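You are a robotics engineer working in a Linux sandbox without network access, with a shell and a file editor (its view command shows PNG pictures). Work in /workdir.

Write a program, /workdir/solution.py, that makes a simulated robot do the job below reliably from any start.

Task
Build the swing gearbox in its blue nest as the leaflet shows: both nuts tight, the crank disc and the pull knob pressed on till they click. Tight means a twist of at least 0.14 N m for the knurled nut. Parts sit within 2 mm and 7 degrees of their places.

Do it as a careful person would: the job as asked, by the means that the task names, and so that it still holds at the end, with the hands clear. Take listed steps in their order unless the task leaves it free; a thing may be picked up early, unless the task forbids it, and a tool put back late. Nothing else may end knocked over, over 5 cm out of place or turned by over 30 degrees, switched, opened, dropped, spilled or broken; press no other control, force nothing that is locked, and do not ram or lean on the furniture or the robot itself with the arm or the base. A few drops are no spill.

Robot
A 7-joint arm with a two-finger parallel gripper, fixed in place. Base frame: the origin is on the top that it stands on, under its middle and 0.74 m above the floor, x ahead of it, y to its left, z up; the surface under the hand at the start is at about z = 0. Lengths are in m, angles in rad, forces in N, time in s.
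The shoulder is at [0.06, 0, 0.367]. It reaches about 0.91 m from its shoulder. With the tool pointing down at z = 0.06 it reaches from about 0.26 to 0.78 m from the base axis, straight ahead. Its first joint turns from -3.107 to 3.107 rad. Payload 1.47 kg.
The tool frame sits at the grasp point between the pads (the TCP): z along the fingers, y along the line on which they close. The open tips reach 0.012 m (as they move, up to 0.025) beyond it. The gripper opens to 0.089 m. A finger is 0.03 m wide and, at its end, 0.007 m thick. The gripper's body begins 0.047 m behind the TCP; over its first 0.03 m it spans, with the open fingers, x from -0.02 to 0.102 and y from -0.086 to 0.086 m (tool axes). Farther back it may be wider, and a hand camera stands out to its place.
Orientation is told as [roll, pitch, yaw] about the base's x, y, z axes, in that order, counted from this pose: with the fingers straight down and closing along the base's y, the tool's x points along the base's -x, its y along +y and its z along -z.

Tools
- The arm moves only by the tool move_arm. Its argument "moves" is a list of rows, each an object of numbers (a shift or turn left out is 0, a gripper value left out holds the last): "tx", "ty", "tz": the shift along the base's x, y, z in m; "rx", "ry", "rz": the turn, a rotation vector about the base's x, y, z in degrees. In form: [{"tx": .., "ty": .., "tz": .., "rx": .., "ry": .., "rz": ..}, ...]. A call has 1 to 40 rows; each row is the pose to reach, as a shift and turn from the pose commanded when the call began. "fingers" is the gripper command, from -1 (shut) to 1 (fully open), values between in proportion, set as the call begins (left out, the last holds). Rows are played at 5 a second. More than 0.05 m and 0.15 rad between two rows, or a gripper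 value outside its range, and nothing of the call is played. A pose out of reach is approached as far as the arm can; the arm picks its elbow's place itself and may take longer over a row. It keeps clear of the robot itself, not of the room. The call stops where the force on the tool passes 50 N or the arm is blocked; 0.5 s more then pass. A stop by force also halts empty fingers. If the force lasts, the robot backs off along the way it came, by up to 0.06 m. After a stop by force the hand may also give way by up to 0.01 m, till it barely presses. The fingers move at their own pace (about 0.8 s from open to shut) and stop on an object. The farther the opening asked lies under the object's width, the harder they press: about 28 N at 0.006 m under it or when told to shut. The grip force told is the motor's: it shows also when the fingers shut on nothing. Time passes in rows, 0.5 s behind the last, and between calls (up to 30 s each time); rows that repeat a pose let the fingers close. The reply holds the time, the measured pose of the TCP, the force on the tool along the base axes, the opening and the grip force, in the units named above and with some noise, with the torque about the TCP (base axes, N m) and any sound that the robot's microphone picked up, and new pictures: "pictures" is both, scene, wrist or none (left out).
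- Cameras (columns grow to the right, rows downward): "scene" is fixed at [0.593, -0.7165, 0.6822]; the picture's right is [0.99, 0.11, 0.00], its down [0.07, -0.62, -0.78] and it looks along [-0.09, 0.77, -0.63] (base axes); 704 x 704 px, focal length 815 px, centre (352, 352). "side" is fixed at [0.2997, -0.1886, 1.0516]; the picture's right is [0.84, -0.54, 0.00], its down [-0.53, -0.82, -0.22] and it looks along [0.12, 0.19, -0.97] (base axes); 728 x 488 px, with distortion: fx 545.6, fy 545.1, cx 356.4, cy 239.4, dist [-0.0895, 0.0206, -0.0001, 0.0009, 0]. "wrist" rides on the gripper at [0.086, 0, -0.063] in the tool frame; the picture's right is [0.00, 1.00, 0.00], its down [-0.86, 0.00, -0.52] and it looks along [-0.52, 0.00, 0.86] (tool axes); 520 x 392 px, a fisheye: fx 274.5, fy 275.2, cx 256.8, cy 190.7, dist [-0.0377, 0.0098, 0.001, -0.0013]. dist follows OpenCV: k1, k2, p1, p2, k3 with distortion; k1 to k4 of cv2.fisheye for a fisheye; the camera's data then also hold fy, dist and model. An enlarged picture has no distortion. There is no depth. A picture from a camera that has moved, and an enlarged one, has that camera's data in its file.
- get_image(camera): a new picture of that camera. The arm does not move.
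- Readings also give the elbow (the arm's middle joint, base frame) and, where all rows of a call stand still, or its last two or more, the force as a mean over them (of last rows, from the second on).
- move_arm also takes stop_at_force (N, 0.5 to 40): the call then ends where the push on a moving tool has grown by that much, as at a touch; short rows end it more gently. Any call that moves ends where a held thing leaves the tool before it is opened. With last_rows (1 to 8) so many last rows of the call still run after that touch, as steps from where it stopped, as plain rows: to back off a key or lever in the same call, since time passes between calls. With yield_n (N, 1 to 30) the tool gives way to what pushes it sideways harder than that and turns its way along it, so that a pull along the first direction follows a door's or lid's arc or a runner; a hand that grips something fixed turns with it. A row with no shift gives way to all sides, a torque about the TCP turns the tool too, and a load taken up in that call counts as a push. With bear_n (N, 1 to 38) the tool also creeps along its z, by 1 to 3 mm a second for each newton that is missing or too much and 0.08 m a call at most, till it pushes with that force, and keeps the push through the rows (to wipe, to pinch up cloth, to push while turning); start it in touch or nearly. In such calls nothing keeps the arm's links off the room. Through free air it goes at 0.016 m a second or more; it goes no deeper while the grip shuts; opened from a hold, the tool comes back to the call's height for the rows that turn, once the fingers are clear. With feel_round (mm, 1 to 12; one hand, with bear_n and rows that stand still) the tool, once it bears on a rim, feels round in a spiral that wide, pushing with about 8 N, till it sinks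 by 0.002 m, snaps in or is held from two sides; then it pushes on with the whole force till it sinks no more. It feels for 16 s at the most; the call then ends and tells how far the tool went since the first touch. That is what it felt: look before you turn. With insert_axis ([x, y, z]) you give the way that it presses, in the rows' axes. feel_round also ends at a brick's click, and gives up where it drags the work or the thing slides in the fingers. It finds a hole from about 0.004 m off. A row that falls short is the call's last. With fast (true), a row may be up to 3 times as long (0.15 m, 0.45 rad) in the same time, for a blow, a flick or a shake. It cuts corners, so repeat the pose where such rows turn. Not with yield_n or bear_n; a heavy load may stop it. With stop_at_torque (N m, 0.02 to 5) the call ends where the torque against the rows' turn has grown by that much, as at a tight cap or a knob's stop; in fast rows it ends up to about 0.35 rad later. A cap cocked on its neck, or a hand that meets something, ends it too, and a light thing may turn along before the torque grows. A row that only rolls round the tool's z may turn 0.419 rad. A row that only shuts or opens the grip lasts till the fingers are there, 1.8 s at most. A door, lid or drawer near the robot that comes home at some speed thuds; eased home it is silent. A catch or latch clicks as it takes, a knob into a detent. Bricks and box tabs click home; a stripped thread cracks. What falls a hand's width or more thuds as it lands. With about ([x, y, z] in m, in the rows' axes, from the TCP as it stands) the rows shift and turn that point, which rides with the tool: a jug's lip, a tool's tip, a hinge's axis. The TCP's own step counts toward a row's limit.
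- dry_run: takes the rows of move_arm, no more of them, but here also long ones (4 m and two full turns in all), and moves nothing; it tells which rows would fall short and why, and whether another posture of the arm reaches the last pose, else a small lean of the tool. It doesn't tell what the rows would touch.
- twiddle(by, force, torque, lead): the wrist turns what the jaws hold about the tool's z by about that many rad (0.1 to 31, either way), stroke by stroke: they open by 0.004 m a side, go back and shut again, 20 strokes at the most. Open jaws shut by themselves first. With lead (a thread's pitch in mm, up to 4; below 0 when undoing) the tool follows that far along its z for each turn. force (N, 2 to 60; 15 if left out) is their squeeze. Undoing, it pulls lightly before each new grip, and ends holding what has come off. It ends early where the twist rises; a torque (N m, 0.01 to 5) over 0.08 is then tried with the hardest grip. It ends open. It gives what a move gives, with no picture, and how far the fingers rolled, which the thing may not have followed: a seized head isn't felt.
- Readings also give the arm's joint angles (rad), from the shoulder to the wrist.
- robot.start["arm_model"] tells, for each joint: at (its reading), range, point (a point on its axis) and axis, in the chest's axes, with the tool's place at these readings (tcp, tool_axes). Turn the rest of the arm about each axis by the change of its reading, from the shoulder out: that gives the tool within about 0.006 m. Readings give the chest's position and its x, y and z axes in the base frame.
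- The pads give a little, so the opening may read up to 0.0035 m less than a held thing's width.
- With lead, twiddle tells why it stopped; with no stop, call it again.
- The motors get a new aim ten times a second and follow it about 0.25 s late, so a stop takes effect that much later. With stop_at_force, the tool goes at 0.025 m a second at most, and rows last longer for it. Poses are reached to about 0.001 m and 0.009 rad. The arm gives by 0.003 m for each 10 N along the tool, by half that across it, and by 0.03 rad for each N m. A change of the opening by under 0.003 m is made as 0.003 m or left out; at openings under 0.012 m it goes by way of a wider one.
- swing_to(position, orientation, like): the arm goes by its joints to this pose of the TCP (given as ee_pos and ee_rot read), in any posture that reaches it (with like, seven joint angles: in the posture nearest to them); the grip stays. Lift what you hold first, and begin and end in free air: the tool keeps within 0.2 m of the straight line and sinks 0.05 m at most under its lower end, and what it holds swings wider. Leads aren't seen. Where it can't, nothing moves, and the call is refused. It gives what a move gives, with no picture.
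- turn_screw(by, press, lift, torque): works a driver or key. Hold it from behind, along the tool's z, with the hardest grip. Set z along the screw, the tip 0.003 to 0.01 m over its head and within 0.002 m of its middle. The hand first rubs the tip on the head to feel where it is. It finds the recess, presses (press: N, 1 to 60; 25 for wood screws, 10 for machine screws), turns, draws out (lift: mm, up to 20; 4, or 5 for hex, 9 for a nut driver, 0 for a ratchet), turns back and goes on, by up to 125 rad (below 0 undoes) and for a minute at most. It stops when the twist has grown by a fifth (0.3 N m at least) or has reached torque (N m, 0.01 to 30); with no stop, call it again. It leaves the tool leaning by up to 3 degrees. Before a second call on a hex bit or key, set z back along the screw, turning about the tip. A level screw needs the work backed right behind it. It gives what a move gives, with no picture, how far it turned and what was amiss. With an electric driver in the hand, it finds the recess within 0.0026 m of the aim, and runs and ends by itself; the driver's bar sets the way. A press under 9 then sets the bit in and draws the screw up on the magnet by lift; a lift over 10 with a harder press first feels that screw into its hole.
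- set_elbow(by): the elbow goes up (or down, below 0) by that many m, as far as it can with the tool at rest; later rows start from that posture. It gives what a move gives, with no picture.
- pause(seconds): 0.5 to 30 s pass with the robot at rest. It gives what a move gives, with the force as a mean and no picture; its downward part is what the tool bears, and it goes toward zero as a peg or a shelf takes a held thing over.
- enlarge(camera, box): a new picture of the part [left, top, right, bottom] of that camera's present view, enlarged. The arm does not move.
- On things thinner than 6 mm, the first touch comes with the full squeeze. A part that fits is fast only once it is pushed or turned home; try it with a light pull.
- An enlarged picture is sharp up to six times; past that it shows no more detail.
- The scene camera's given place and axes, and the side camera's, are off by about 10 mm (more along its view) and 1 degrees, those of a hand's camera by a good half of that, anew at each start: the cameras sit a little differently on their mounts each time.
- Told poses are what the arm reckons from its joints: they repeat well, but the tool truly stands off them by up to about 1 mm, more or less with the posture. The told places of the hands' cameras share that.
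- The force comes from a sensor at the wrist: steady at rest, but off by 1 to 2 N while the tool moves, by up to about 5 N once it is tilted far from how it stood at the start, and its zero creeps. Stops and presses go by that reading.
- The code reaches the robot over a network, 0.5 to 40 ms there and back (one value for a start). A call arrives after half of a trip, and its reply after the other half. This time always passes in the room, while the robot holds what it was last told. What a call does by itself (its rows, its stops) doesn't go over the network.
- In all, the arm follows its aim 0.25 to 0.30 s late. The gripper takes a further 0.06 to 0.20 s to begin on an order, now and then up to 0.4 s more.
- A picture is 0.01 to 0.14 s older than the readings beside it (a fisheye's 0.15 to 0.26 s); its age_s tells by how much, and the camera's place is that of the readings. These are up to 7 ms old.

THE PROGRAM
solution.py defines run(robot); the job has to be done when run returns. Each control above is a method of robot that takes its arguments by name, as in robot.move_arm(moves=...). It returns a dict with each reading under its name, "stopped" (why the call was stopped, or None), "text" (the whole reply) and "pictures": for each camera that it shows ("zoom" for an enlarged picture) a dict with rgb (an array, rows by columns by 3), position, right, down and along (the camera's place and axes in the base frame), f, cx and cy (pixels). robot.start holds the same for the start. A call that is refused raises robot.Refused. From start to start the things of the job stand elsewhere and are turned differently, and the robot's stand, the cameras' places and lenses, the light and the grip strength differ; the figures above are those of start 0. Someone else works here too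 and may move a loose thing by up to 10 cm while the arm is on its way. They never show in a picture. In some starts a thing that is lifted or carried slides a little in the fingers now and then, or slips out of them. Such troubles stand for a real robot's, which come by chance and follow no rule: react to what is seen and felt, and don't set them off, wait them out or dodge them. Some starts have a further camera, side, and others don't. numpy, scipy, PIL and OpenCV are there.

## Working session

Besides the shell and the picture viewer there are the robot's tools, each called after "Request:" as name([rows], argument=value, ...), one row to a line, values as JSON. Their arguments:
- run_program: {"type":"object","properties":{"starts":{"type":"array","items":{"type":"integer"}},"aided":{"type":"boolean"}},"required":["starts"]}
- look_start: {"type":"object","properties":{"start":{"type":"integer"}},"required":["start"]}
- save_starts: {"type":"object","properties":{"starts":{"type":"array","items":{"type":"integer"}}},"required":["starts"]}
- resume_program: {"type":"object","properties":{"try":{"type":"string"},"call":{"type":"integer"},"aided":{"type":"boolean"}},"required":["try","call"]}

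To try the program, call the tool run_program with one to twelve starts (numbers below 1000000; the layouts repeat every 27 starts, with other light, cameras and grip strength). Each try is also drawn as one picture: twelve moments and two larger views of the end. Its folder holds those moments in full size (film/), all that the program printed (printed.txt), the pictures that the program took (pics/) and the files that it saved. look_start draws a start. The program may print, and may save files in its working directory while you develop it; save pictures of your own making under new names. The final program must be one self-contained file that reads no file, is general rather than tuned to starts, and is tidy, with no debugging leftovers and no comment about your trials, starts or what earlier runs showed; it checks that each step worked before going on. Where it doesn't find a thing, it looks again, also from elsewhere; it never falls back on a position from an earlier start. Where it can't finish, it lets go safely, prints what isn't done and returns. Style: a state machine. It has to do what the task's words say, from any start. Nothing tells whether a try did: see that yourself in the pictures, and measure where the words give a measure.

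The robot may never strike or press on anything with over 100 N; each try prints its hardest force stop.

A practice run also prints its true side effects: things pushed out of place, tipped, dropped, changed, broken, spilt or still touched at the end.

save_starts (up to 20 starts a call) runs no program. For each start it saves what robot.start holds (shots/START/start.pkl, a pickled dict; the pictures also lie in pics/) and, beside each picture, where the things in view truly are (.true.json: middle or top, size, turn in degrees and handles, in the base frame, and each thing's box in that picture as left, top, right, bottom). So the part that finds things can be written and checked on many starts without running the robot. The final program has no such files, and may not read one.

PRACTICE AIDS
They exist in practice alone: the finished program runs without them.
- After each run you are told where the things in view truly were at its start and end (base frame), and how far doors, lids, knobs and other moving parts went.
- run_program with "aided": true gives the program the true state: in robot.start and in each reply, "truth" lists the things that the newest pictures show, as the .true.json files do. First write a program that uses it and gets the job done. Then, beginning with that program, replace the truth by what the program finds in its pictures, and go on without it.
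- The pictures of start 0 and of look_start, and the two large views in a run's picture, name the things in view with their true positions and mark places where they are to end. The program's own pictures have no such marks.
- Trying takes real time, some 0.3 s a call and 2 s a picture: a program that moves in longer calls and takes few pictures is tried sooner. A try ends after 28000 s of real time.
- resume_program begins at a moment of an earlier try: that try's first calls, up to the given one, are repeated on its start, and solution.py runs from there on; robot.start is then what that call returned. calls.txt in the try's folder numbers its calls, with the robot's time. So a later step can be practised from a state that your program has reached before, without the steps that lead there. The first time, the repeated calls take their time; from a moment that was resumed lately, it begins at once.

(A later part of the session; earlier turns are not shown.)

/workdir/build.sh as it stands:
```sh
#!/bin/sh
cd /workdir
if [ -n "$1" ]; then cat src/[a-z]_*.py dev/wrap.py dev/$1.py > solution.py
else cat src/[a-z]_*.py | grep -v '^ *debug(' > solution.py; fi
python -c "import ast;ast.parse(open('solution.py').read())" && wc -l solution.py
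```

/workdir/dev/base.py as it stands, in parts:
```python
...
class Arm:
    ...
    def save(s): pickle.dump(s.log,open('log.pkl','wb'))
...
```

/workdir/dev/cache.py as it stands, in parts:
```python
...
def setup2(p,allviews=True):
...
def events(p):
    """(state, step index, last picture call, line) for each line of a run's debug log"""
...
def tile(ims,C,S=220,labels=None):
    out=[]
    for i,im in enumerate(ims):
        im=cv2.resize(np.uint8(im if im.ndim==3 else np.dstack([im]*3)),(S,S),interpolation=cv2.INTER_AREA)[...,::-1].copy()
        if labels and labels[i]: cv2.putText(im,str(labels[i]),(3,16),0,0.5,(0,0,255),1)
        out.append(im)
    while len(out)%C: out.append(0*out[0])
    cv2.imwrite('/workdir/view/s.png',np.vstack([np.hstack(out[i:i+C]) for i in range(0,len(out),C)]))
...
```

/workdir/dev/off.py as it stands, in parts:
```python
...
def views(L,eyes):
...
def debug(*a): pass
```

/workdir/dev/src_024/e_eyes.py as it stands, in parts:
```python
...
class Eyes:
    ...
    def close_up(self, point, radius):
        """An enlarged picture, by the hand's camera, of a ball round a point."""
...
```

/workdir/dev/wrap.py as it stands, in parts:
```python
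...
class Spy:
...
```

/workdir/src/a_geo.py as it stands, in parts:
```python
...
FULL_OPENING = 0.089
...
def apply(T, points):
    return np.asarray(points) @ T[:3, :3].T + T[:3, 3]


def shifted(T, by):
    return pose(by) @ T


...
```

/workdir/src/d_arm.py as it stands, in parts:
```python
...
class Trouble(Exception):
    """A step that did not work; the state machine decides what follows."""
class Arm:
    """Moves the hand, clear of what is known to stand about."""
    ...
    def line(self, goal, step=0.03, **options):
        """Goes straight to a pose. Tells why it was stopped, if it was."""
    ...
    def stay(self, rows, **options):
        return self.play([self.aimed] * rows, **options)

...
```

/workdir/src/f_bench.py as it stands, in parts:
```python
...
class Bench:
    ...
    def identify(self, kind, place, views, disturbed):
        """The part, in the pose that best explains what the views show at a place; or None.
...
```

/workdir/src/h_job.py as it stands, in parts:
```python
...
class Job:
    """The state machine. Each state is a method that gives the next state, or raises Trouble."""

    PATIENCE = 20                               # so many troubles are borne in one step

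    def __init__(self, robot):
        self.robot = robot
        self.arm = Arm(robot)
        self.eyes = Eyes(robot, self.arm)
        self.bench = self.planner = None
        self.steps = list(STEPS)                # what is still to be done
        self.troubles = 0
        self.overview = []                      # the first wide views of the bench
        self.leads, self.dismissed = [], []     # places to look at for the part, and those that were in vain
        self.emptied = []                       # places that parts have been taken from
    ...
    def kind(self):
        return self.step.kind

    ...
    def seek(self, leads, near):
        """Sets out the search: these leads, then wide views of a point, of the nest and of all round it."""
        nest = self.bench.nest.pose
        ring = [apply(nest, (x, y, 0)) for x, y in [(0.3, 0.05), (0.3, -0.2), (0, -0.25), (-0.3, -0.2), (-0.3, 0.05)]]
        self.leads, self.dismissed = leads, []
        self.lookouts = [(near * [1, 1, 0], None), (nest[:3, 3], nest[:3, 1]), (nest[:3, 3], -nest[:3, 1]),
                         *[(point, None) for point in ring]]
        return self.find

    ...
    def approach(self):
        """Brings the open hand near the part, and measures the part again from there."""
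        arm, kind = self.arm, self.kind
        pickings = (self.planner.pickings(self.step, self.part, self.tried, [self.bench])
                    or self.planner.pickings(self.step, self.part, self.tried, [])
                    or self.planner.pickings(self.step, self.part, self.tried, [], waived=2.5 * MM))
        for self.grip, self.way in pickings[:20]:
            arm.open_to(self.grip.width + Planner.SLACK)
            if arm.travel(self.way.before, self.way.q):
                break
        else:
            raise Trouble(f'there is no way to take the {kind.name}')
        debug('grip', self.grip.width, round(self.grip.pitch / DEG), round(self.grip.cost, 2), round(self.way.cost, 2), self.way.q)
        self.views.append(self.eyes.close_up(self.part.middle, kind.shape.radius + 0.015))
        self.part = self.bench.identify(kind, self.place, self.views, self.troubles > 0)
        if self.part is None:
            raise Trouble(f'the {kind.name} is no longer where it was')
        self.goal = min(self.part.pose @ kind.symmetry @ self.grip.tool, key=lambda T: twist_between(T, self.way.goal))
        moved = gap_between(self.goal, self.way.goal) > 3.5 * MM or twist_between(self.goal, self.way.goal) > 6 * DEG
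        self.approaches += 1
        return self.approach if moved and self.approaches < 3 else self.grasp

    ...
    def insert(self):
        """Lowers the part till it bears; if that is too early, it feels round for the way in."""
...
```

```bash
cd /workdir && for i in 4 5 6 7 8; do echo "== r$i"; head -12 dev/r$i.py | cut -c1-160; done; cat dev/wrap.py | head -30; grep -n -m2 -A6 "TROUBLE" runs/030_start386/debug.txt | cut -c1-150
```

```text
== r4
CASES={0.456: [(26, [0.2377, -0.2736, 0.0899], [0.007, 0.206, 2.557], [-1.658, 0.171, 0.511, 2.89, -0.302, -0.077, -0.272], {'position': [0.20884178739998863, -
def run(robot):
    spy = Spy(robot); job = Job(spy); arm = job.arm
    job.start(); job.survey()
    def sw(p, o, like):
        try:
            r = spy.swing_to(position=list(p), orientation=list(o), **({} if like is None else {'like': list(like)})); arm.read(r); return np.round(r['joint ang
        except spy.Refused as e: return 'REF'
    def up(): arm.line(shifted(arm.aimed, Z * (0.2 - arm.aimed[2, 3])))
    for i, p, o, q, k in CASES[round(robot.start['ee_pos'][0], 4)]:
        up(); a = sw(np.array(p) * [1, 1, 0] + 0.2 * Z, o, q); a = sw(p, o, q)
        print(i, 'start', a, 'wanted', np.round(q, 2)); print('    ->', sw(k['position'], k['orientation'], k['like']), 'wanted', np.round(k['like'], 2))
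== r5
def run(robot):
    spy = Spy(robot)
    arm = Arm.__new__(Arm); arm.robot = spy; arm.clicked = False; arm.read(robot.start)
    square = arm.tool; S = 2.0
    for stroke in range(1, 30):
        r = arm.read(spy.twiddle(by=S, force=15, torque=0.19, lead=0.8))
        print(stroke, r['clock'], r['fingers rolled'], r['strokes'], arm.q[[0, 2, 4, 6]], (arm.tool - square)[:3, 3] / MM, angle_between(arm.tool[:3, 2], square
        if r['stopped']: break
        goal = shifted(square, -Z * min(4.7, stroke * S / 2 / np.pi * 0.8) * MM)
        start = arm.aimed; turn, shift = turn_between(start, goal), goal[:3, 3] - start[:3, 3]
        r = arm.play([shifted(turned(start, s * turn), s * shift) for s in np.arange(1, 7) / 6], fast=True)
        print('      back', r['clock'], arm.q[[0, 2, 4, 6]], (arm.tool - goal)[:3, 3] / MM, turn_between(goal, arm.tool) / DEG, r['stopped'])
== r6
def run(robot):
    spy = Spy(robot); job = Job(spy); arm = job.arm
    rnd = np.random.default_rng(int(abs(robot.start['ee_pos'][1]) * 1e4))
    NAME = {CRANK_KIND.name: 'crank gear', IDLER_KIND.name: 'idler gear', WHITE_KIND.name: 'worm gear', NUT_KIND.name: 'knurled nut', KNOB_KIND.name: 'pull knob
    job.start(); job.survey(); marks = []
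    for step in [STEPS[i] for i in (1, 2, 3, 5, 7, 8)]:
        try:
            job.steps = [step]; state = job.begin_step
            while state != job.carry: state = state()
            kind = step.kind
            b = job.bench
            spots = b.grid[::10, ::10].reshape(-1, 3)
== r7
import warnings; warnings.simplefilter('ignore')
NAME = {WORM_KIND.name: 'steel worm', COVER_KIND.name: 'gearbox cover', CRANK_KIND.name: 'crank gear', IDLER_KIND.name: 'idler gear', WHITE_KIND.name: 'worm gea
def truth_of(job, near):
    ts = [t for t in job.robot.truth if t['name'] == NAME[job.kind.name]]
    return min(ts, key=lambda t: np.linalg.norm(np.array(t['centre']) - near)) if ts else {'tilt': None, 'centre': None}
def free_spot(job, rnd):
    b = job.bench; spots = b.grid[::10, ::10].reshape(-1, 3); n = apply(inverse(b.nest.pose), spots)
    gaps = np.min([body.distance(spots + 3 * MM * Z) for body in [b, *b.fixtures()]], 0)
    gaps = np.min([gaps, *[body.distance(spots + 0.07 * Z) - 0.08 for body in b.furniture + ROBOT]], 0)
    r = np.linalg.norm((spots - SHOULDER)[:, :2], axis=1)
    return spots[np.argmax(np.minimum(gaps, 0.05) - 0.3 * np.maximum(np.abs(r - 0.45) - 0.12, 0) - (np.abs(n[:, 0]) > 0.35) - (n[:, 1] < -0.24) + 0.02 * rnd.ran
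class Dropper(Job):
== r8
import re
def run(robot):
    arm = Arm(robot); arm.floor = 0.05; out = []
    for opening in (0.089, 0.018):
        arm.open_to(opening)
        for yaw in range(0, 360, 30):
            T = flat(0.06, -0.29, 0.2, yaw * DEG) @ DOWN
            i, q, s = arm.chain.postures([T]); s = s + 5 * (np.abs(q[:, 4]) < 1.5) + effort(arm.q, q)
            if not any(arm.travel(T, q[k]) for k in np.argsort(s)): print('no', yaw); continue
            line = []
            for z in (0.02, 0.035, 0.05, 0.065, 0.08, 0.095):
                ds = np.arange(0, 40) * 0.004


import pickle, time, traceback
np.set_printoptions(precision=3, suppress=True, linewidth=250)
LOG = open('debug.txt', 'w')
def debug(*a):
    print(*a, file=LOG, flush=True)
class Spy:
    def __init__(s, robot):
        s.r = robot; s.start = robot.start; s.Refused = robot.Refused; s.log = [('start', {}, dict(robot.start))]; s.t0 = time.time(); s.truth = robot.start.get('truth', [])
    def __getattr__(s, name):
        f = getattr(s.r, name)
        def call(**kw):
            try: r = f(**kw)
            except s.Refused as e:
                debug('  REFUSED', name, e); s.log.append((name, kw, {'refused': str(e)})); raise
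            s.log.append((name, kw, dict(r)))
            if 'truth' in r and r.get('pictures'): s.truth = r['truth']
            if 'ee_pos' in r:
                k = {a: (round(b, 3) if isinstance(b, float) else b) for a, b in kw.items() if a not in ('moves', 'position', 'orientation', 'like')}
                x = {a: r[a] for a in ('heard', 'mean force', 'fingers rolled', 'strokes') if a in r and name != 'pause'}
                q = ' dq %.2f' % np.abs(np.array(kw['like']) - r['joint angles']).max() if 'like' in kw else ''
                if name != 'pause' or 'heard' in r: debug(f"  #{len(s.log)-1} {name[:5]}{len(kw.get('moves', [])) or ''} {k or ''} t{r['clock']} w{time.time()-s.t0:.0f} c{time.process_time():.0f} p{r['ee_pos']} r{np.round(r['ee_rot'], 2)} F{r['wrist_force']} o{r['opening']} g{r['gripper_force']} {x or ''}", (r['stopped'] or '')[:110], q)
            else: debug(f"  #{len(s.log)-1} {name}")
            return r
        return call
    def save(s): pickle.dump(s.log, open('log.pkl', 'wb'))
40:TROUBLE stopped on the way: the held thing left the tool; the commanded pose is now the measured one
41-STATE recover
42-  #33 move_1 {'fingers': 0.124} t48.0 w64 c8 p[0.2088, -0.0879, 0.0826] r[0.03 0.51 1.5 ] F[0.0, -0.2, 0.1] o0.0504 g0.1 {'mean force': [0.01, -0.2
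43-  #34 move_3  t49.1 w65 c8 p[0.2091, -0.0881, 0.1183] r[0.03 0.51 1.5 ] F[0.2, -0.2, 0.0] o0.0504 g0.1   
44-STATE check
45-  #36 enlarge
46-sight 0.76 [-0.31  0.74 -0.03 -0.06 -0.02  0.03 -0.02  0.26  0.07]
--
70:TROUBLE the steel worm does not sit in its place
71-STATE recover
72-STATE find
73-STATE look_round
74-  #52 swing  t69.8 w87 c9 p[0.2085, -0.1542, 0.2189] r[0.25 0.05 1.91] F[-0.1, -0.4, 0.0] o0.0605 g0.1    dq 0.18
75-  #53 swing  t71.5 w89 c9 p[0.2048, -0.1072, 0.2614] r[0.   0.   2.44] F[0.5, -0.2, -0.1] o0.0605 g0.1    dq 0.06
76-  #55 enlarge
```

```bash
cd /workdir && cat > dev/r10.py <<'E'
def run(robot):
    arm = Arm(robot)
    arm.line(shifted(arm.aimed, Z * (0.32 - arm.aimed[2, 3])), opening=FULL_OPENING)
    r = arm.stay(3, pictures='both')
    spy = Spy(robot)
    spy.start = {**robot.start, **r}; spy.log = [('start', {}, dict(spy.start))]
    job = None
    try:
        job = Job(spy); job.steps = job.steps[:1]
        job.run()
    except Exception:
        traceback.print_exc(); debug(traceback.format_exc())
    spy.save()
    if job and job.bench: pickle.dump((job.eyes.trim, job.bench.nest.pose, job.bench.plate, job.arm.furniture[1].pose), open('cal.pkl', 'wb'))
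E
./build.sh r10
```

```text
2033 solution.py
```

Request:
resume_program(try="031_start414", call=26, aided=true)

```text
start 414: the program ran to its end; ended at 1669 s after 913 calls; force stops 0; side effects: none; picture: runs/034_start414/film.png
truly, at the start (base frame, m): crank gear middle [0.404, -0.157, 0.017], turned 112.0 degrees; idler gear middle [0.407, -0.257, 0.01], turned -57.0 degrees; worm gear middle [0.317, 0.051, 0.018], turned 105.0 degrees; steel worm middle [0.481, -0.09, 0.004], turned 147.0 degrees; gearbox cover middle [0.378, -0.535, 0.014], turned 35.0 degrees; knurled nut middle [0.283, -0.222, 0.006], turned 131.0 degrees; knurled nut middle [0.221, -0.581, 0.006], turned -68.0 degrees; crank disc middle [0.316, -0.704, 0.009], turned -108.0 degrees; pull knob middle [0.282, -0.503, 0.01], turned -2.0 degrees; gearbox plate middle [0.288, -0.338, 0.028], turned -89.0 degrees; gearbox leaflet middle [0.569, -0.33, 0.133], turned -90.0 degrees
truly, at the end (base frame, m): crank gear middle [0.404, -0.157, 0.017], turned 112.0 degrees; idler gear middle [0.407, -0.257, 0.01], turned -57.0 degrees; worm gear middle [0.317, 0.051, 0.018], turned 105.0 degrees; gearbox cover middle [0.378, -0.535, 0.014], turned 35.0 degrees; knurled nut middle [0.283, -0.222, 0.006], turned 131.0 degrees; knurled nut middle [0.221, -0.581, 0.006], turned -68.0 degrees; crank disc middle [0.316, -0.704, 0.009], turned -108.0 degrees; pull knob middle [0.282, -0.503, 0.01], turned -2.0 degrees; gearbox plate middle [0.288, -0.338, 0.028], turned -89.0 degrees
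look_round: the steel worm was not found
look_round: the steel worm was not found
look_round: the steel worm was not found
look_round: the steel worm was not found
look_round: the steel worm was not found
Not done: steel worm
```

Request:
resume_program(try="030_start386", call=53, aided=true)

```text
start 386: the program ran to its end; ended at 346 s after 172 calls; force stops 0; side effects: none; picture: runs/035_start386/film.png
truly, at the start (base frame, m): crank gear middle [0.345, -0.054, 0.017], turned 98.0 degrees; idler gear middle [0.271, -0.323, 0.01], turned -135.0 degrees; worm gear middle [0.39, 0.102, 0.018], turned -179.0 degrees; steel worm middle [0.21, -0.316, 0.004], turned -152.0 degrees; gearbox cover middle [0.305, -0.45, 0.014], turned -170.0 degrees; knurled nut middle [0.053, -0.285, 0.006], turned -108.0 degrees; knurled nut middle [0.173, -0.469, 0.006], turned 171.0 degrees; crank disc middle [0.285, -0.066, 0.009], turned 39.0 degrees; pull knob middle [0.037, -0.333, 0.01], turned 142.0 degrees; gearbox leaflet middle [0.49, -0.147, 0.133], turned -94.0 degrees; gearbox plate middle [0.204, -0.142, 0.028], turned -94.0 degrees
truly, at the end (base frame, m): crank gear middle [0.345, -0.054, 0.017], turned 98.0 degrees; idler gear middle [0.271, -0.323, 0.01], turned -135.0 degrees; worm gear middle [0.39, 0.102, 0.018], turned -179.0 degrees; steel worm middle [0.207, -0.097, 0.028], turned 85.0 degrees; gearbox cover middle [0.305, -0.45, 0.014], turned -170.0 degrees; knurled nut middle [0.053, -0.285, 0.006], turned -108.0 degrees; knurled nut middle [0.173, -0.469, 0.006], turned 171.0 degrees; crank disc middle [0.285, -0.066, 0.009], turned 39.0 degrees; pull knob middle [0.037, -0.333, 0.01], turned 142.0 degrees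; gearbox plate middle [0.204, -0.142, 0.028], turned -94.0 degrees; gearbox leaflet middle [0.49, -0.147, 0.133], turned -94.0 degrees
approach: the steel worm is no longer where it was
approach: the steel worm is no longer where it was
aim: the steel worm lies askew in the fingers
carry: the steel worm slipped out of the fingers
The gearbox is built.
```

```bash
cd /workdir && cat src/f_bench.py | sed -n 55,245p; grep -c "identify" runs/034_start414/debug.txt; grep -E "identify|STATE look|TROUBLE" runs/034_start414/debug.txt | head -50 | cut -c1-150
```

```text
class Bench:
    """The nest and the racks, what has been built so far, and a map of the loose things round them."""

    CELL = 2 * MM
    CORNER = np.array([-0.6, -0.5])
    LIKENESS = np.float32([0, 0, 0.45, 1])      # of the four layers to the part that is sought

    def __init__(self, nest, plate, furniture):
        self.nest, self.racks, self.furniture = Body(NEST, nest), Body(RACKS, nest), furniture
        self.plate = plate
        self.built = [Body(PLATE, pose())]      # in the plate's frame
        xs, ys = np.meshgrid(*[np.arange(low, -low, self.CELL) for low in self.CORNER])
        self.grid = apply(nest, np.dstack([xs, ys, 0 * xs]))
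        self.taken = np.ones(xs.shape, bool)    # cells that have not been seen to be free
        self.gaps = np.zeros(xs.shape)

    def assembly(self, plate=None):
        return [Body(body.shape, (self.plate if plate is None else plate) @ body.pose) for body in self.built]

    def fixtures(self):
        return [self.nest, self.racks, *self.assembly()]

    def surface(self, points):
        """The height of what a part would rest on under these points; thin pins do not count."""
        heights = np.arange(0.5, 40) * MM
        columns = (np.asarray(points) * [1, 1, 0])[..., None, None, :] + np.outer(heights, Z)
        columns = columns + np.array([X, -X, Y, -Y])[:, None] * 2.6 * MM
        solid = np.any([body.distance(columns) < 0 for body in self.fixtures()], 0)
        return np.where(solid, heights + 0.5 * MM, 0).max(-1).min(-1)

    def settled(self, body):
        """The body as it would come to rest from there, tipping over any edge under it."""
        points = body.points[::3]
        arms = points - body.middle
        best = linprog([1, 0, 0], -np.c_[np.ones(len(arms)), arms[:, 1], -arms[:, 0]],
                       points[:, 2] - self.surface(points), bounds=[(None, None), (-0.45, 0.45), (-0.45, 0.45)]).x
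        return Body(body.shape, shifted(turned(body.pose, np.r_[best[1:], 0], body.middle), best[0] * Z))

    def sunk(self, body):
        """How deep a body reaches into what is under it; below 0 if it floats."""
        points = body.points[::3]
        return np.max(self.surface(points) - points[:, 2])

    def rested(self, body, view):
        """The body, moved along the line of sight till it just touches what is under it."""
        sight, lack = body.middle - view.eye[:3, 3], self.sunk(body)
        return Body(body.shape, shifted(body.pose, sight / sight[2] * lack)) if abs(lack) < 8 * MM else body

    def layers(self, view, kind):
        """For each pixel: 0 hidden, 1 background, 2 some loose thing, 3 a loose thing of this kind's colour."""
        alike = view.mask(kind.colour) & view.clear([Body(RACK_POSTS, self.nest.pose)])
        gearbox = ~view.clear(self.assembly())
        background = view.mask('mat') | (view.mask('blue') & ~view.clear([self.nest])) | self.bare_racks(view)
        twins = [LABEL] * (kind.colour == 'red') + [body for body in self.built if body.shape is kind.shape]
        twins = [Body(body.shape, self.plate @ body.pose) for body in twins]
        free = view.clear(ROBOT + self.furniture[:2] + twins) & hull_of(background)
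        if kind is COVER_KIND:
            alike &= ~gearbox
        else:
            if kind.colour in ('grey', 'white'):
                alike = np.where(gearbox, view.mask('grey') & self.unlike_plate(view, kind), alike)
            background = np.where(grown(gearbox, -4), ~alike, background | (gearbox & ~alike))
        return np.uint8(free) * (1 + ~background + (~background & alike))

    def bare_racks(self, view):
        """The pixels of the cream racks, less those of a white or grey part, which is bluer in the same shade."""
        blue = view.tint[..., 1] - 0.05 * view.tint[..., 2]
        cream = view.mask('cream') & view.clear() & ~view.clear([self.racks])
        return cream & (blue < max(0.06, np.percentile(blue[cream], 70) + 0.025)) if cream.any() else cream

    def unlike_plate(self, view, kind):
        """Where a colourless part stands out from the grey plate: steel is rougher to look at, white is warmer."""
        plate, *parts = self.assembly()
        bare, pixels = view.outline(plate) & view.clear(parts) & view.mask('grey'), MM * view.scale(plate.middle)
        red, blue, light = np.moveaxis(view.tint, -1, 0)
        if not bare.any():
            return bare
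        if kind.shiny:
            rough = np.abs(light - cv2.GaussianBlur(light, (0, 0), 0.7 * pixels)) > 0.035
            return grown(grown(rough, 1.5 * pixels), -3 * pixels)
        warmth = cv2.GaussianBlur(red - blue, (0, 0), 0.6 * pixels)
        return warmth > np.median(warmth[bare]) + 0.055

    def note(self, view, part=None):
        """Brings the map up to date with a view; the part that is about to be taken is left out."""
        layers = self.layers(view, COVER_KIND)
        bulky = cv2.blur(np.float32(layers > 1), (1 + int(16 * MM * view.scale(self.racks.middle)),) * 2) > 0.35
        known = ~view.clear([self.nest, *self.assembly()]) | (~view.clear([self.racks]) & ~bulky)
        if part is not None:
            known |= grown(view.outline(part), 3 * MM * view.scale(part.middle))
        layers[known & view.clear()] = 1
        seen = view.sample(layers, self.grid + 3 * MM * Z)
        loose = cv2.morphologyEx(np.uint8(seen > 1), cv2.MORPH_OPEN, np.ones((3, 3)))
        self.taken = np.where(seen > 0, loose > 0, self.taken)
        self.gaps = (cv2.distanceTransform(np.uint8(~self.taken), cv2.DIST_L2, 5) - 0.5) * self.CELL

    def distance(self, points):
        """The distance from points to the loose things on the map."""
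        cells = np.rint((apply(inverse(self.nest.pose), points)[..., :2] - self.CORNER) / self.CELL).astype(int)
        column, row = np.moveaxis(np.clip(cells, 0, np.array(self.gaps.shape[::-1]) - 1), -1, 0)
        return np.maximum(self.gaps[row, column], points[..., 2] - Arm.CLUTTER + 3 * MM)

    def stencils(self, outline):
        """For each turn of an outline on the grid: the turn, its inside and a band round it."""
        half = int(np.linalg.norm(outline) * MM / 2 / self.CELL) + 6
        u, v = np.meshgrid(*[np.arange(-half, half + 1) * self.CELL / MM] * 2)
        for yaw in np.arange(0, np.pi, 10 * DEG if len(outline) > 1 else np.pi):
            a, b = u * np.cos(yaw) + v * np.sin(yaw), v * np.cos(yaw) - u * np.sin(yaw)
            out = np.hypot(a, b) - outline[0] / 2
            if len(outline) > 1:
                out = np.maximum(np.abs(a) - outline[0] / 2, np.abs(b) - outline[1] / 2)
            yield yaw, *[np.float32(mask / mask.sum()) for mask in (out < -0.5, (out > 2.5) & (out < 9))]

    def leads(self, kind, views, least):
        """The places where these views show something at least so like a part of this kind, best first."""
        layers = np.array([view.sample(self.layers(view, kind), self.grid + kind.face * MM * Z) for view in views])
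        count = (layers > 0).sum(0)
        like = np.float32(self.LIKENESS[layers].sum(0) / np.maximum(count, 1))
        inner, outer = np.where(count, like, np.float32(0.2)), np.where(count, like, np.float32(0.3))
        yaws, scores = zip(*[(yaw, weighed(inner, inside) - weighed(outer, band))
                             for yaw, inside, band in self.stencils(kind.outline)])
        score, turn, found = np.max(scores, 0), np.argmax(scores, 0), []
        while len(found) < 4 and score.max() > least:
            cell = np.unravel_index(score.argmax(), score.shape)
            point = self.grid[cell]
            found.append(flat(*point[:2], self.surface(point), yaw_of(self.nest.pose) + yaws[turn[cell]]))
            score[np.linalg.norm(self.grid - point, axis=2) < 0.8 * kind.outline[0] * MM] = 0
        return found

    def resemblance(self, view, kind):
        """How much each pixel looks like a part of this kind, from 0 to 1."""
        layers = self.layers(view, kind)
        return np.where(layers, self.LIKENESS[layers], 0.5)

    def identify(self, kind, place, views, disturbed):
        """The part, in the pose that best explains what the views show at a place; or None.

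        Unless it has been disturbed, or fits badly, it is taken to be the right way up.
        """
        def tried(body, shift, rise, tilt, handicap):
            yaw = 5 * DEG if kind.keyed or angle_between(body.pose[:3, 2], Z) > 20 * DEG else 0
            body, support = fit_body(by_label(body, views), pictures, np.array([shift, shift, rise]) * MM,
                                     (tilt * DEG, tilt * DEG, yaw), self.fixtures())
            likeness = min(likeness_of(body, view, image) for view, image in zip(views, images))
            handicap += 0.025 * len(views) * np.clip(self.sunk(body) / MM - 1.2, 0, 6)
            return support + likeness - handicap, support, likeness, body

        def in_sight(spot, tilt):
            """The part at rest as on that spot, but moved level into the first view's line of sight of the place."""
            body = kind.lying(spot, tilt)
            bulk, seen = body.points.mean(0), views[0].project(np.r_[place[:2, 3], kind.face * MM])
            return Body(body.shape, shifted(body.pose, views[0].ground(seen, bulk[2]) - bulk))

        images = [self.resemblance(view, kind) for view in views]
        pictures = [view.silhouette(image == 1) if kind.shiny else view for view, image in zip(views, images)]
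        trials = [tried(kind.lying(place), 2.5, 0.7, 0.2, 0)]
        settled = self.settled(trials[0][-1])
        if kind.tilt(settled.pose) > 2 * DEG or gap_between(settled.pose, trials[0][-1].pose) > 2.5 * MM:
            trials.append(tried(settled, 1.5, 1.5, 3, 0))
        if disturbed or max(trial[0] for trial in trials) < 1.2:
            trials += [tried(in_sight(place @ spin, tilt), 3, 1, 2, 0.02 if disturbed else 0.1)
                       for tilt in kind.falls for spin in SPINS[::36 if tilt == 180 else 2]]
        loose = [trial[-1] for trial in sorted(trials, key=lambda trial: -trial[0])[:3]]
        if disturbed and len(views) > 2:
            loose += tumbled([in_sight(flat(0, 0, z * MM, yaw_of(place)), 0) for z in range(0, 50, 5)], views, images)
        trials += [tried(body, 2.5, 3, 7, 0.26 / len(views)) for body in loose]
        _, support, likeness, body = max(trials, key=lambda trial: trial[0] - (trial[-1].points[:, 2].min() < -8 * MM))
        debug('identify', kind.name, [np.round(t[1:3], 2).tolist() for t in trials[:3]], len(trials), round(support, 2), round(likeness, 2), body.middle, round(kind.tilt(body.pose) / DEG))
        if support + likeness < 0.9 + 0.15 * kind.shiny or support + 3 * likeness < 1.8:
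            return None
        body = by_pin(by_label(body, views), views[-1])
        if len(views) == 1:
            return self.rested(body, views[0])
        return Body(body.shape, shifted(body.pose, Z * max(0.0, -body.points[:, 2].min())))

    def sight(self, view, blockers=()):
        """The poses of the plate and the nest as this view has them; notes how the plate now lies in the nest."""
        def moved(x):
            return shifted(turned(pose(), x[3:6], self.nest.middle), x[:3]), self.plate @ flat(x[6], x[7], 0, x[8])

        def scene(x):
            drift, plate = moved(x)
            return [(view, view.eye, Body(b.shape, drift @ b.pose)) for b in (self.nest, *self.assembly(plate))]

        spread = np.r_[[MM] * 3, [0.15 * DEG] * 3, 0.7 * MM, 0.7 * MM, 0.5 * DEG]
        x, support = fit(scene, spread, [*blockers, self.nest, *self.assembly()])
        debug('sight', round(support, 2), np.round(x / np.r_[[MM] * 3, [DEG] * 3, MM, MM, DEG], 2))
        if support < 0.25:
            raise Trouble('the nest was not seen well')
        drift, self.plate = moved(x)
        return drift @ self.plate, drift @ self.nest.pose
155
STATE look_round
identify steel worm [[0.48, 0.5], [0.52, 0.51]] 2 0.48 0.5 [ 0.337 -0.57   0.004] 0
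identify steel worm [[0.41, 0.34], [0.42, 0.34]] 2 0.41 0.34 [ 0.403 -0.546  0.004] 0
identify steel worm [[0.29, 0.17], [0.71, -0.66]] 2 0.29 0.17 [ 0.366 -0.498  0.004] 0
STATE look_round
identify steel worm [[0.16, 0.26], [0.12, 0.3]] 2 0.16 0.26 [0.327 0.055 0.004] 0
identify steel worm [[0.23, 0.26], [0.23, 0.26]] 2 0.23 0.26 [ 0.412 -0.158  0.004] 0
STATE look_round
identify steel worm [[0.16, 0.25], [0.22, 0.24]] 2 0.16 0.25 [0.324 0.047 0.004] 0
STATE look_round
identify steel worm [[0.45, 0.47], [0.56, 0.44]] 2 0.45 0.47 [ 0.335 -0.58   0.004] 0
identify steel worm [[0.26, 0.36], [0.31, 0.36]] 2 0.26 0.36 [ 0.326 -0.536  0.004] 0
identify steel worm [[0.42, 0.35], [0.43, 0.35]] 2 0.42 0.35 [ 0.415 -0.546  0.004] 0
identify steel worm [[0.34, 0.37], [0.34, 0.37]] 2 0.34 0.37 [ 0.333 -0.536  0.004] 0
identify steel worm [[0.38, 0.49], [0.54, 0.47]] 2 0.38 0.49 [ 0.339 -0.581  0.005] 0
identify steel worm [[0.44, 0.35], [0.44, 0.35]] 2 0.44 0.35 [ 0.379 -0.503  0.004] 0
identify steel worm [[0.42, 0.47], [0.48, 0.46]] 2 0.42 0.47 [ 0.326 -0.562  0.005] 0
identify steel worm [[0.29, 0.38], [0.34, 0.38]] 2 0.29 0.38 [ 0.365 -0.585  0.004] 0
identify steel worm [[0.35, 0.35], [0.35, 0.35]] 2 0.35 0.35 [ 0.398 -0.561  0.004] 0
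identify steel worm [[0.35, 0.39], [0.35, 0.39]] 2 0.35 0.39 [ 0.425 -0.539  0.004] 0
identify steel worm [[0.29, 0.36], [0.33, 0.36]] 2 0.29 0.36 [ 0.417 -0.495  0.004] 0
identify steel worm [[0.36, 0.31], [0.36, 0.28]] 2 0.36 0.31 [ 0.353 -0.589  0.004] 0
STATE look_round
STATE look_round
identify steel worm [[0.19, 0.26], [0.21, 0.27]] 2 0.19 0.26 [ 0.403 -0.166  0.004] 0
identify steel worm [[0.1, 0.23], [0.08, 0.21]] 2 0.1 0.23 [0.319 0.056 0.004] 0
STATE look_round
STATE look_round
identify steel worm [[0.18, 0.27], [0.18, 0.26]] 2 0.18 0.27 [ 0.412 -0.157  0.004] 0
identify steel worm [[0.16, 0.24], [0.14, 0.23]] 2 0.16 0.24 [0.32  0.059 0.004] 0
identify steel worm [[0.37, 0.41], [0.38, 0.36]] 2 0.37 0.41 [ 0.363 -0.575  0.004] 0
identify steel worm [[0.27, 0.53], [0.31, 0.53]] 2 0.27 0.53 [ 0.325 -0.55   0.004] 0
identify steel worm [[0.23, 0.47], [0.31, 0.34]] 2 0.23 0.47 [ 0.415 -0.493  0.004] 0
identify steel worm [[0.28, 0.4], [0.32, 0.35]] 2 0.28 0.4 [ 0.424 -0.536  0.004] 0
identify steel worm [[0.46, 0.33], [0.46, 0.32]] 2 0.46 0.33 [ 0.372 -0.573  0.004] 0
STATE look_round
TROUBLE the steel worm was not found
STATE look_round
identify steel worm [[0.21, -0.25], [0.23, -0.24], [0.15, -0.05]] 7 0.19 0.01 [ 0.399 -0.522  0.104] 20
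identify steel worm [[0.16, 0.07], [0.26, -0.3], [0.18, 0.03]] 7 0.16 0.07 [ 0.397 -0.488  0.004] 0
identify steel worm [[0.18, 0.0], [0.21, 0.0], [0.11, 0.07]] 7 0.18 0.0 [ 0.366 -0.559  0.005] 0
identify steel worm [[0.23, 0.0], [0.37, -0.16], [0.38, 0.44]] 7 0.39 0.44 [ 0.329 -0.561  0.025] 2
identify steel worm [[0.24, -0.2], [0.24, -0.23], [0.23, 0.02]] 7 0.19 0.22 [ 0.359 -0.545  0.082] 22
identify steel worm [[0.29, 0.0], [0.3, 0.0], [0.25, 0.01]] 7 0.29 0.0 [ 0.385 -0.5    0.005] 0
identify steel worm [[0.2, 0.27], [0.2, 0.27], [0.19, 0.21]] 7 0.2 0.27 [ 0.395 -0.157  0.004] 0
STATE look_round
identify steel worm [[0.15, 0.23], [0.16, 0.2], [0.21, 0.31]] 7 0.25 0.3 [0.318 0.054 0.027] 42
identify steel worm [[0.27, 0.02], [0.26, 0.02], [0.4, 0.34]] 7 0.39 0.37 [ 0.337 -0.573  0.023] 0
identify steel worm [[0.22, -0.07], [0.21, -0.05], [0.17, 0.06]] 7 0.2 0.19 [ 0.383 -0.558  0.066] 2
identify steel worm [[0.37, 0.0], [0.37, 0.0], [0.28, -0.07]] 7 0.34 0.12 [ 0.377 -0.567  0.07 ] 4
```

```bash
cd /workdir && cat > /tmp/e.py <<'E'
import sys; sys.path.insert(0,'dev'); from sub import sub
sub('h_job.py',[
("""        ring = [apply(nest, (x, y, 0)) for x, y in [(0.3, 0.05), (0.3, -0.2), (0, -0.25), (-0.3, -0.2), (-0.3, 0.05)]]
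""",""),
("""*[(point, None) for point in ring]]""","""*[(apply(nest, (x, y, 0)), None) for x, y in self.RING]]"""),
("""in one step
""","""in one step
    # Points all round the nest, in its frame, from one end of the leaflet to the other.
    RING = [(0.27, 0.26), (0.3, 0.05), (0.3, -0.2), (0, -0.25), (-0.3, -0.2), (-0.3, 0.05), (-0.27, 0.26)]
"""),
])
E
python /tmp/e.py; ./build.sh r10
```

```text
2034 solution.py
```

Request:
resume_program(try="031_start414", call=26, aided=true)

```text
start 414: the program ran to its end; ended at 749 s after 547 calls; force stops 0; side effects: none; picture: runs/036_start414/film.png
truly, at the start (base frame, m): crank gear middle [0.404, -0.157, 0.017], turned 112.0 degrees; idler gear middle [0.407, -0.257, 0.01], turned -57.0 degrees; worm gear middle [0.317, 0.051, 0.018], turned 105.0 degrees; steel worm middle [0.481, -0.09, 0.004], turned 147.0 degrees; gearbox cover middle [0.378, -0.535, 0.014], turned 35.0 degrees; knurled nut middle [0.283, -0.222, 0.006], turned 131.0 degrees; knurled nut middle [0.221, -0.581, 0.006], turned -68.0 degrees; crank disc middle [0.316, -0.704, 0.009], turned -108.0 degrees; pull knob middle [0.282, -0.503, 0.01], turned -2.0 degrees; gearbox plate middle [0.288, -0.338, 0.028], turned -89.0 degrees; gearbox leaflet middle [0.569, -0.33, 0.133], turned -90.0 degrees
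truly, at the end (base frame, m): crank gear middle [0.404, -0.157, 0.017], turned 112.0 degrees; idler gear middle [0.407, -0.257, 0.01], turned -57.0 degrees; worm gear middle [0.317, 0.051, 0.018], turned 105.0 degrees; steel worm middle [0.542, -0.112, 0.005], turned 106.0 degrees; gearbox cover middle [0.378, -0.535, 0.014], turned 35.0 degrees; knurled nut middle [0.283, -0.222, 0.006], turned 131.0 degrees; knurled nut middle [0.221, -0.581, 0.006], turned -68.0 degrees; crank disc middle [0.316, -0.704, 0.009], turned -108.0 degrees; pull knob middle [0.282, -0.503, 0.01], turned -2.0 degrees; gearbox leaflet middle [0.569, -0.33, 0.133], turned -90.0 degrees; gearbox plate middle [0.288, -0.338, 0.028], turned -89.0 degrees
approach: the steel worm is no longer where it was
approach: the steel worm is no longer where it was
approach: the steel worm is no longer where it was
approach: the steel worm is no longer where it was
approach: the steel worm is no longer where it was
approach: the steel worm is no longer where it was
approach: the steel worm is no longer where it was
approach: the steel worm is no longer where it was
approach: the steel worm is no longer where it was
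approach: the steel worm is no longer where it was
approach: the steel worm is no longer where it was
approach: the steel worm is no longer where it was
approach: the steel worm is no longer where it was
approach: the steel worm is no longer where it was
approach: the steel worm is no longer where it was
approach: the steel worm is no longer where it was
approach: the steel worm is no longer where it was
approach: the steel worm is no longer where it was
approach: the steel worm is no longer where it was
approach: the steel worm is no longer where it was
Not done: steel worm
```

```bash
cd /workdir && grep -m2 -B12 "no longer" runs/036_start414/debug.txt | cut -c1-170; grep -m2 -B4 "no longer" runs/035_start386/debug.txt | cut -c1-170; cat > dev/t_414d.py <<'E'
from dev.cache import *
ims=[];lab=[]
for r in ('036_start414','035_start386'):
    p=R(r); j,V=setup2(p)
    cs=[c for s,d,c,l in events(p) if 'no longer' in l]
    for c in cs[:1]+cs[1:2]+cs[5:6]+cs[9:10]:
        v=V(c); ims.append(v.rgb); lab.append(c)
tile(ims,3,400,lab)
E
./py -m dev.t_414d; sed -n 1,54p src/f_bench.py
```

```text
STATE approach
  #113 move_1 {'fingers': 0.146} t182.2 w162 c27 p[0.4702, -0.1192, 0.1115] r[ 0.14  0.22 -2.77] F[0.3, 0.2, -0.4] o0.0508 g0.0 {'mean force': [0.17, 0.05, -0.49]}  
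  #114 swing  t183.6 w164 c28 p[0.3904, -0.1189, 0.1425] r[ 0.14  0.22 -2.77] F[0.6, 0.4, -0.6] o0.0508 g0.2    dq 0.02
  #115 swing  t185.6 w165 c28 p[0.4231, -0.1099, 0.1366] r[-0.18  0.33  2.26] F[0.2, 0.7, -0.5] o0.0508 g0.0    dq 0.17
  #116 swing  t187.7 w166 c28 p[0.4343, -0.1124, 0.1381] r[-0.5   0.08  1.07] F[0.4, 0.3, -0.8] o0.0508 g0.0    dq 0.02
  #117 swing  t189.0 w167 c28 p[0.4629, -0.1242, 0.1394] r[-0.57 -0.23  0.36] F[-0.1, -0.4, -1.3] o0.0508 g0.1    dq 0.02
  #118 swing  t190.3 w168 c28 p[0.4684, -0.1113, 0.1293] r[-0.41 -0.55 -0.39] F[0.8, -0.1, -1.1] o0.0508 g0.2    dq 0.01
  #119 swing  t191.6 w169 c28 p[0.4516, -0.0717, 0.1032] r[ 0.01 -0.7  -1.3 ] F[0.9, 0.0, -0.4] o0.0508 g0.1    dq 0.01
  #120 swing  t192.8 w170 c28 p[0.5309, -0.0724, 0.0736] r[ 0.  -0.7 -1.3] F[0.4, 0.4, -0.5] o0.0508 g0.1    dq 0.00
grip 0.042 0 2.01 23.16 [ 0.466  0.943 -0.221  1.762  2.263 -0.699  2.385]
  #122 enlarge
identify steel worm [[0.48, 0.08], [0.48, 0.08]] 2 0.48 0.08 [ 0.542 -0.112  0.002] 0
TROUBLE the steel worm is no longer where it was
--
  #128 get_image
STATE find
  #129 swing  t201.7 w181 c29 p[0.4503, -0.1229, 0.2056] r[ 0.13  0.03 -2.08] F[0.4, 0.1, -0.5] o0.0508 g0.1    dq 0.02
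  #130 swing  t202.8 w184 c29 p[0.4752, -0.165, 0.1195] r[ 0.25  0.08 -2.09] F[0.5, 0.1, -0.5] o0.0508 g0.1    dq 0.01
  #132 enlarge
identify steel worm [[0.66, 0.78], [0.67, 0.78]] 2 0.66 0.78 [ 0.542 -0.112  0.004] 0
STATE approach
  #133 swing  t207.5 w191 c31 p[0.3331, -0.0766, 0.1117] r[ 0.09 -0.25 -1.74] F[0.4, -0.2, -0.5] o0.0508 g0.0    dq 0.02
  #134 swing  t209.1 w192 c31 p[0.5305, -0.0715, 0.073] r[-0.  -0.7 -1.3] F[0.8, -0.3, -0.8] o0.0508 g0.1    dq 0.01
grip 0.042 0 2.01 22.53 [ 0.467  0.943 -0.221  1.763  2.263 -0.699  2.385]
  #136 enlarge
identify steel worm [[0.5, 0.07], [0.5, 0.07]] 2 0.5 0.07 [ 0.542 -0.112  0.003] 0
TROUBLE the steel worm is no longer where it was
  #46 swing  t130.0 w69 c13 p[0.1965, -0.1304, 0.078] r[0.   0.   2.07] F[0.0, -0.3, 0.2] o0.0508 g0.0    dq 0.10
grip 0.042 0 2.01 15.08 [-0.929  0.219  0.277  2.715  2.855 -0.227 -2.447]
  #48 enlarge
identify steel worm [[0.3, -0.06], [0.38, 0.41]] 2 0.38 0.41 [ 0.193 -0.119  0.016] 5
TROUBLE the steel worm is no longer where it was
--
  #76 swing  t187.2 w143 c37 p[0.1951, -0.1288, 0.0783] r[0.01 0.   2.06] F[0.0, 0.1, 0.1] o0.0508 g0.0    dq 0.04
grip 0.042 0 2.01 17.25 [-0.933  0.213  0.28   2.724  2.855 -0.223 -2.445]
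  #78 enlarge
identify steel worm [[0.47, 0.57], [0.52, 0.5], [0.57, 0.48]] 7 0.47 0.57 [ 0.188 -0.118  0.017] 0
TROUBLE the steel worm is no longer where it was


# ---------------------------------------------------------------- the bench

def hull_of(mask):
    """The convex hull of a mask's larger patches."""
    points = cv2.findNonZero(cv2.erode(np.uint8(mask), np.ones((5, 5))))
    hull = np.zeros(mask.shape, np.uint8)
    return (hull if points is None else cv2.fillConvexPoly(hull, cv2.convexHull(points), 1)) > 0


def grown(mask, pixels):
    """A mask, grown (or shrunk, below 0) by so many pixels."""
    if pixels < 0:
        return ~grown(~mask, -pixels)
    return cv2.distanceTransform(np.uint8(~mask), cv2.DIST_L2, 3) <= pixels


def weighed(image, stencil):
    return cv2.filter2D(image, -1, stencil, borderType=cv2.BORDER_REPLICATE)


def likeness_of(body, view, image):
    """How well a part's outline is filled with what resembles it in the image, and set off from what is round it."""
    outline, pixels = view.outline(body), MM * view.scale(body.middle)
    inside, band = grown(outline, -0.5 * pixels), grown(outline, 3.5 * pixels) & ~grown(outline, pixels)
    unlabelled = body.shape is COVER and view.sample(view.clear() & ~view.mask('red'), apply(body.pose, ON_LABEL)).all()
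    return image[inside].mean() - image[band].mean() if inside.any() and band.any() and not unlabelled else 0.0


def tumbled(guesses, views, images):
    """A part near the best of the guesses, any way up, so that its outline covers what resembles it in the images."""
    gains = [(image - 0.4) / view.scale(guesses[0].middle) ** 2 for view, image in zip(views, images)]
    random = np.random.default_rng(0)

    def merit(trial):
        return sum(gain[view.outline(trial)].sum() for view, gain in zip(views, gains))

    def jolted(trial, shift, turn):
        T = turned(trial.pose, random.normal(0, turn, 3), trial.points.mean(0))
        return Body(trial.shape, shifted(T, random.normal(0, shift, 3)))

    def improved(best, shift, turn):
        most = merit(best)
        for share in np.geomspace(1, 0.1, 150):
            trial = jolted(best, share * shift, share * turn)
            best, most = max((best, most), (trial, merit(trial)), key=lambda item: item[1])
        return best

    body = improved(max(guesses, key=merit), 8 * MM, 0)
    starts = [body] * 3 + sorted((jolted(body, 0, 1.5) for _ in range(200)), key=merit)[-8:]
    return sorted((improved(start, 4 * MM, 15 * DEG) for start in starts), key=merit)[-5:]
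```

View /workdir/view/s.png

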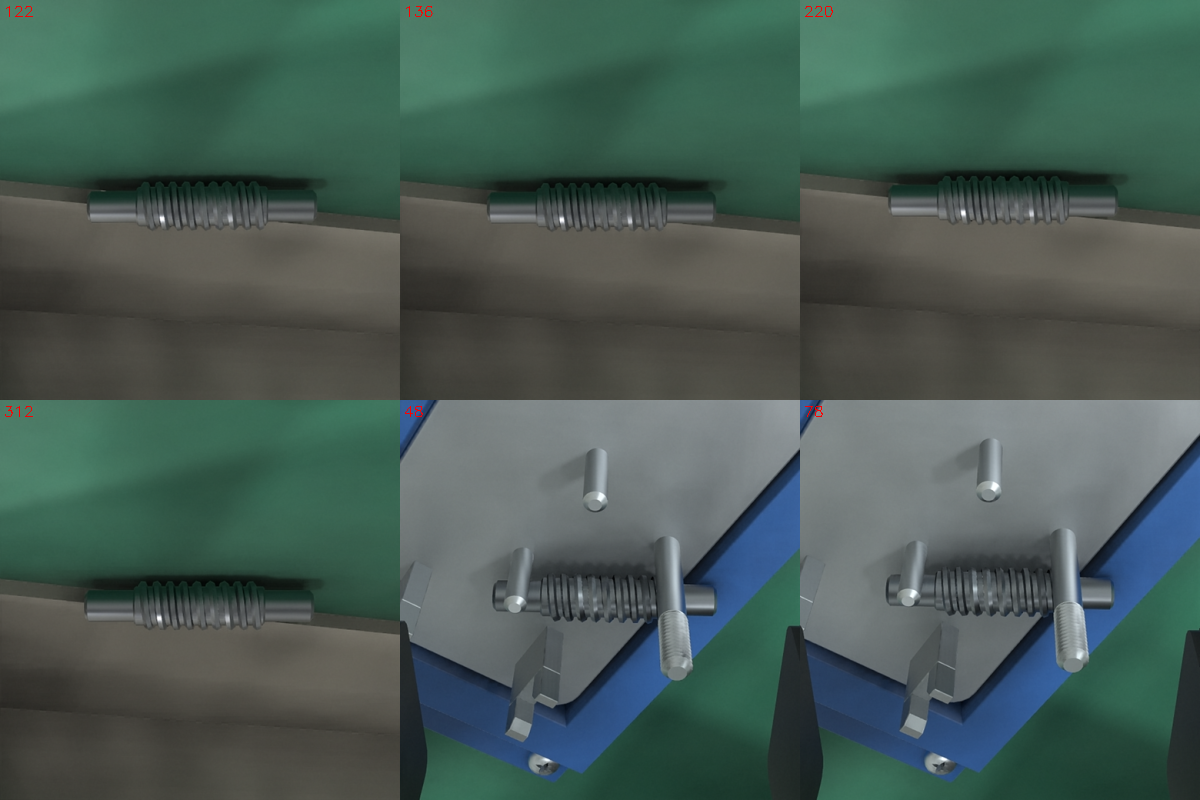

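```bash
cd /workdir && cat > /tmp/e.py <<'E'
import sys; sys.path.insert(0,'dev'); from sub import sub
sub('h_job.py',[
("""        self.views.append(self.eyes.close_up(self.part.middle, kind.shape.radius + 0.015))
        self.part = self.bench.identify(kind, self.place, self.views, self.troubles > 0)
        if self.part is None:
            raise Trouble(f'the {kind.name} is no longer where it was')
""","""        views = [*self.views, self.eyes.close_up(self.part.middle, kind.shape.radius + 0.015)]
        part = self.bench.identify(kind, self.place, views, self.troubles > 0)
        if part is not None:
            self.part, self.views = part, views
        elif len(self.views) < 2:               # one poor view does not outweigh several good ones
            raise Trouble(f'the {kind.name} is no longer seen where it was')
"""),
])
E
python /tmp/e.py; ./build.sh r10
```

```text
2036 solution.py
```

Request:
resume_program(try="031_start414", call=26, aided=true)

```text
start 414: the program ran to its end; ended at 281 s after 192 calls; force stops 0; side effects: none; picture: runs/037_start414/film.png
truly, at the start (base frame, m): crank gear middle [0.404, -0.157, 0.017], turned 112.0 degrees; idler gear middle [0.407, -0.257, 0.01], turned -57.0 degrees; worm gear middle [0.317, 0.051, 0.018], turned 105.0 degrees; steel worm middle [0.481, -0.09, 0.004], turned 147.0 degrees; gearbox cover middle [0.378, -0.535, 0.014], turned 35.0 degrees; knurled nut middle [0.283, -0.222, 0.006], turned 131.0 degrees; knurled nut middle [0.221, -0.581, 0.006], turned -68.0 degrees; crank disc middle [0.316, -0.704, 0.009], turned -108.0 degrees; pull knob middle [0.282, -0.503, 0.01], turned -2.0 degrees; gearbox plate middle [0.288, -0.338, 0.028], turned -89.0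 degrees; gearbox leaflet middle [0.569, -0.33, 0.133], turned -90.0 degrees
truly, at the end (base frame, m): crank gear middle [0.403, -0.158, 0.017], turned 111.0 degrees; idler gear middle [0.407, -0.257, 0.01], turned -57.0 degrees; worm gear middle [0.317, 0.051, 0.018], turned 105.0 degrees; steel worm middle [0.288, -0.293, 0.028], turned 91.0 degrees; gearbox cover middle [0.378, -0.535, 0.014], turned 35.0 degrees; knurled nut middle [0.283, -0.222, 0.006], turned 131.0 degrees; knurled nut middle [0.221, -0.581, 0.006], turned -68.0 degrees; crank disc middle [0.316, -0.704, 0.009], turned -108.0 degrees; pull knob middle [0.282, -0.503, 0.01], turned -2.0 degrees; gearbox plate middle [0.288, -0.337, 0.028], turned -89.0 degrees; gearbox leaflet middle [0.545, -0.357, 0.133], turned -82.0 degrees
approach: the steel worm is no longer seen where it was
approach: the steel worm is no longer seen where it was
approach: the steel worm is no longer seen where it was
The gearbox is built.
```

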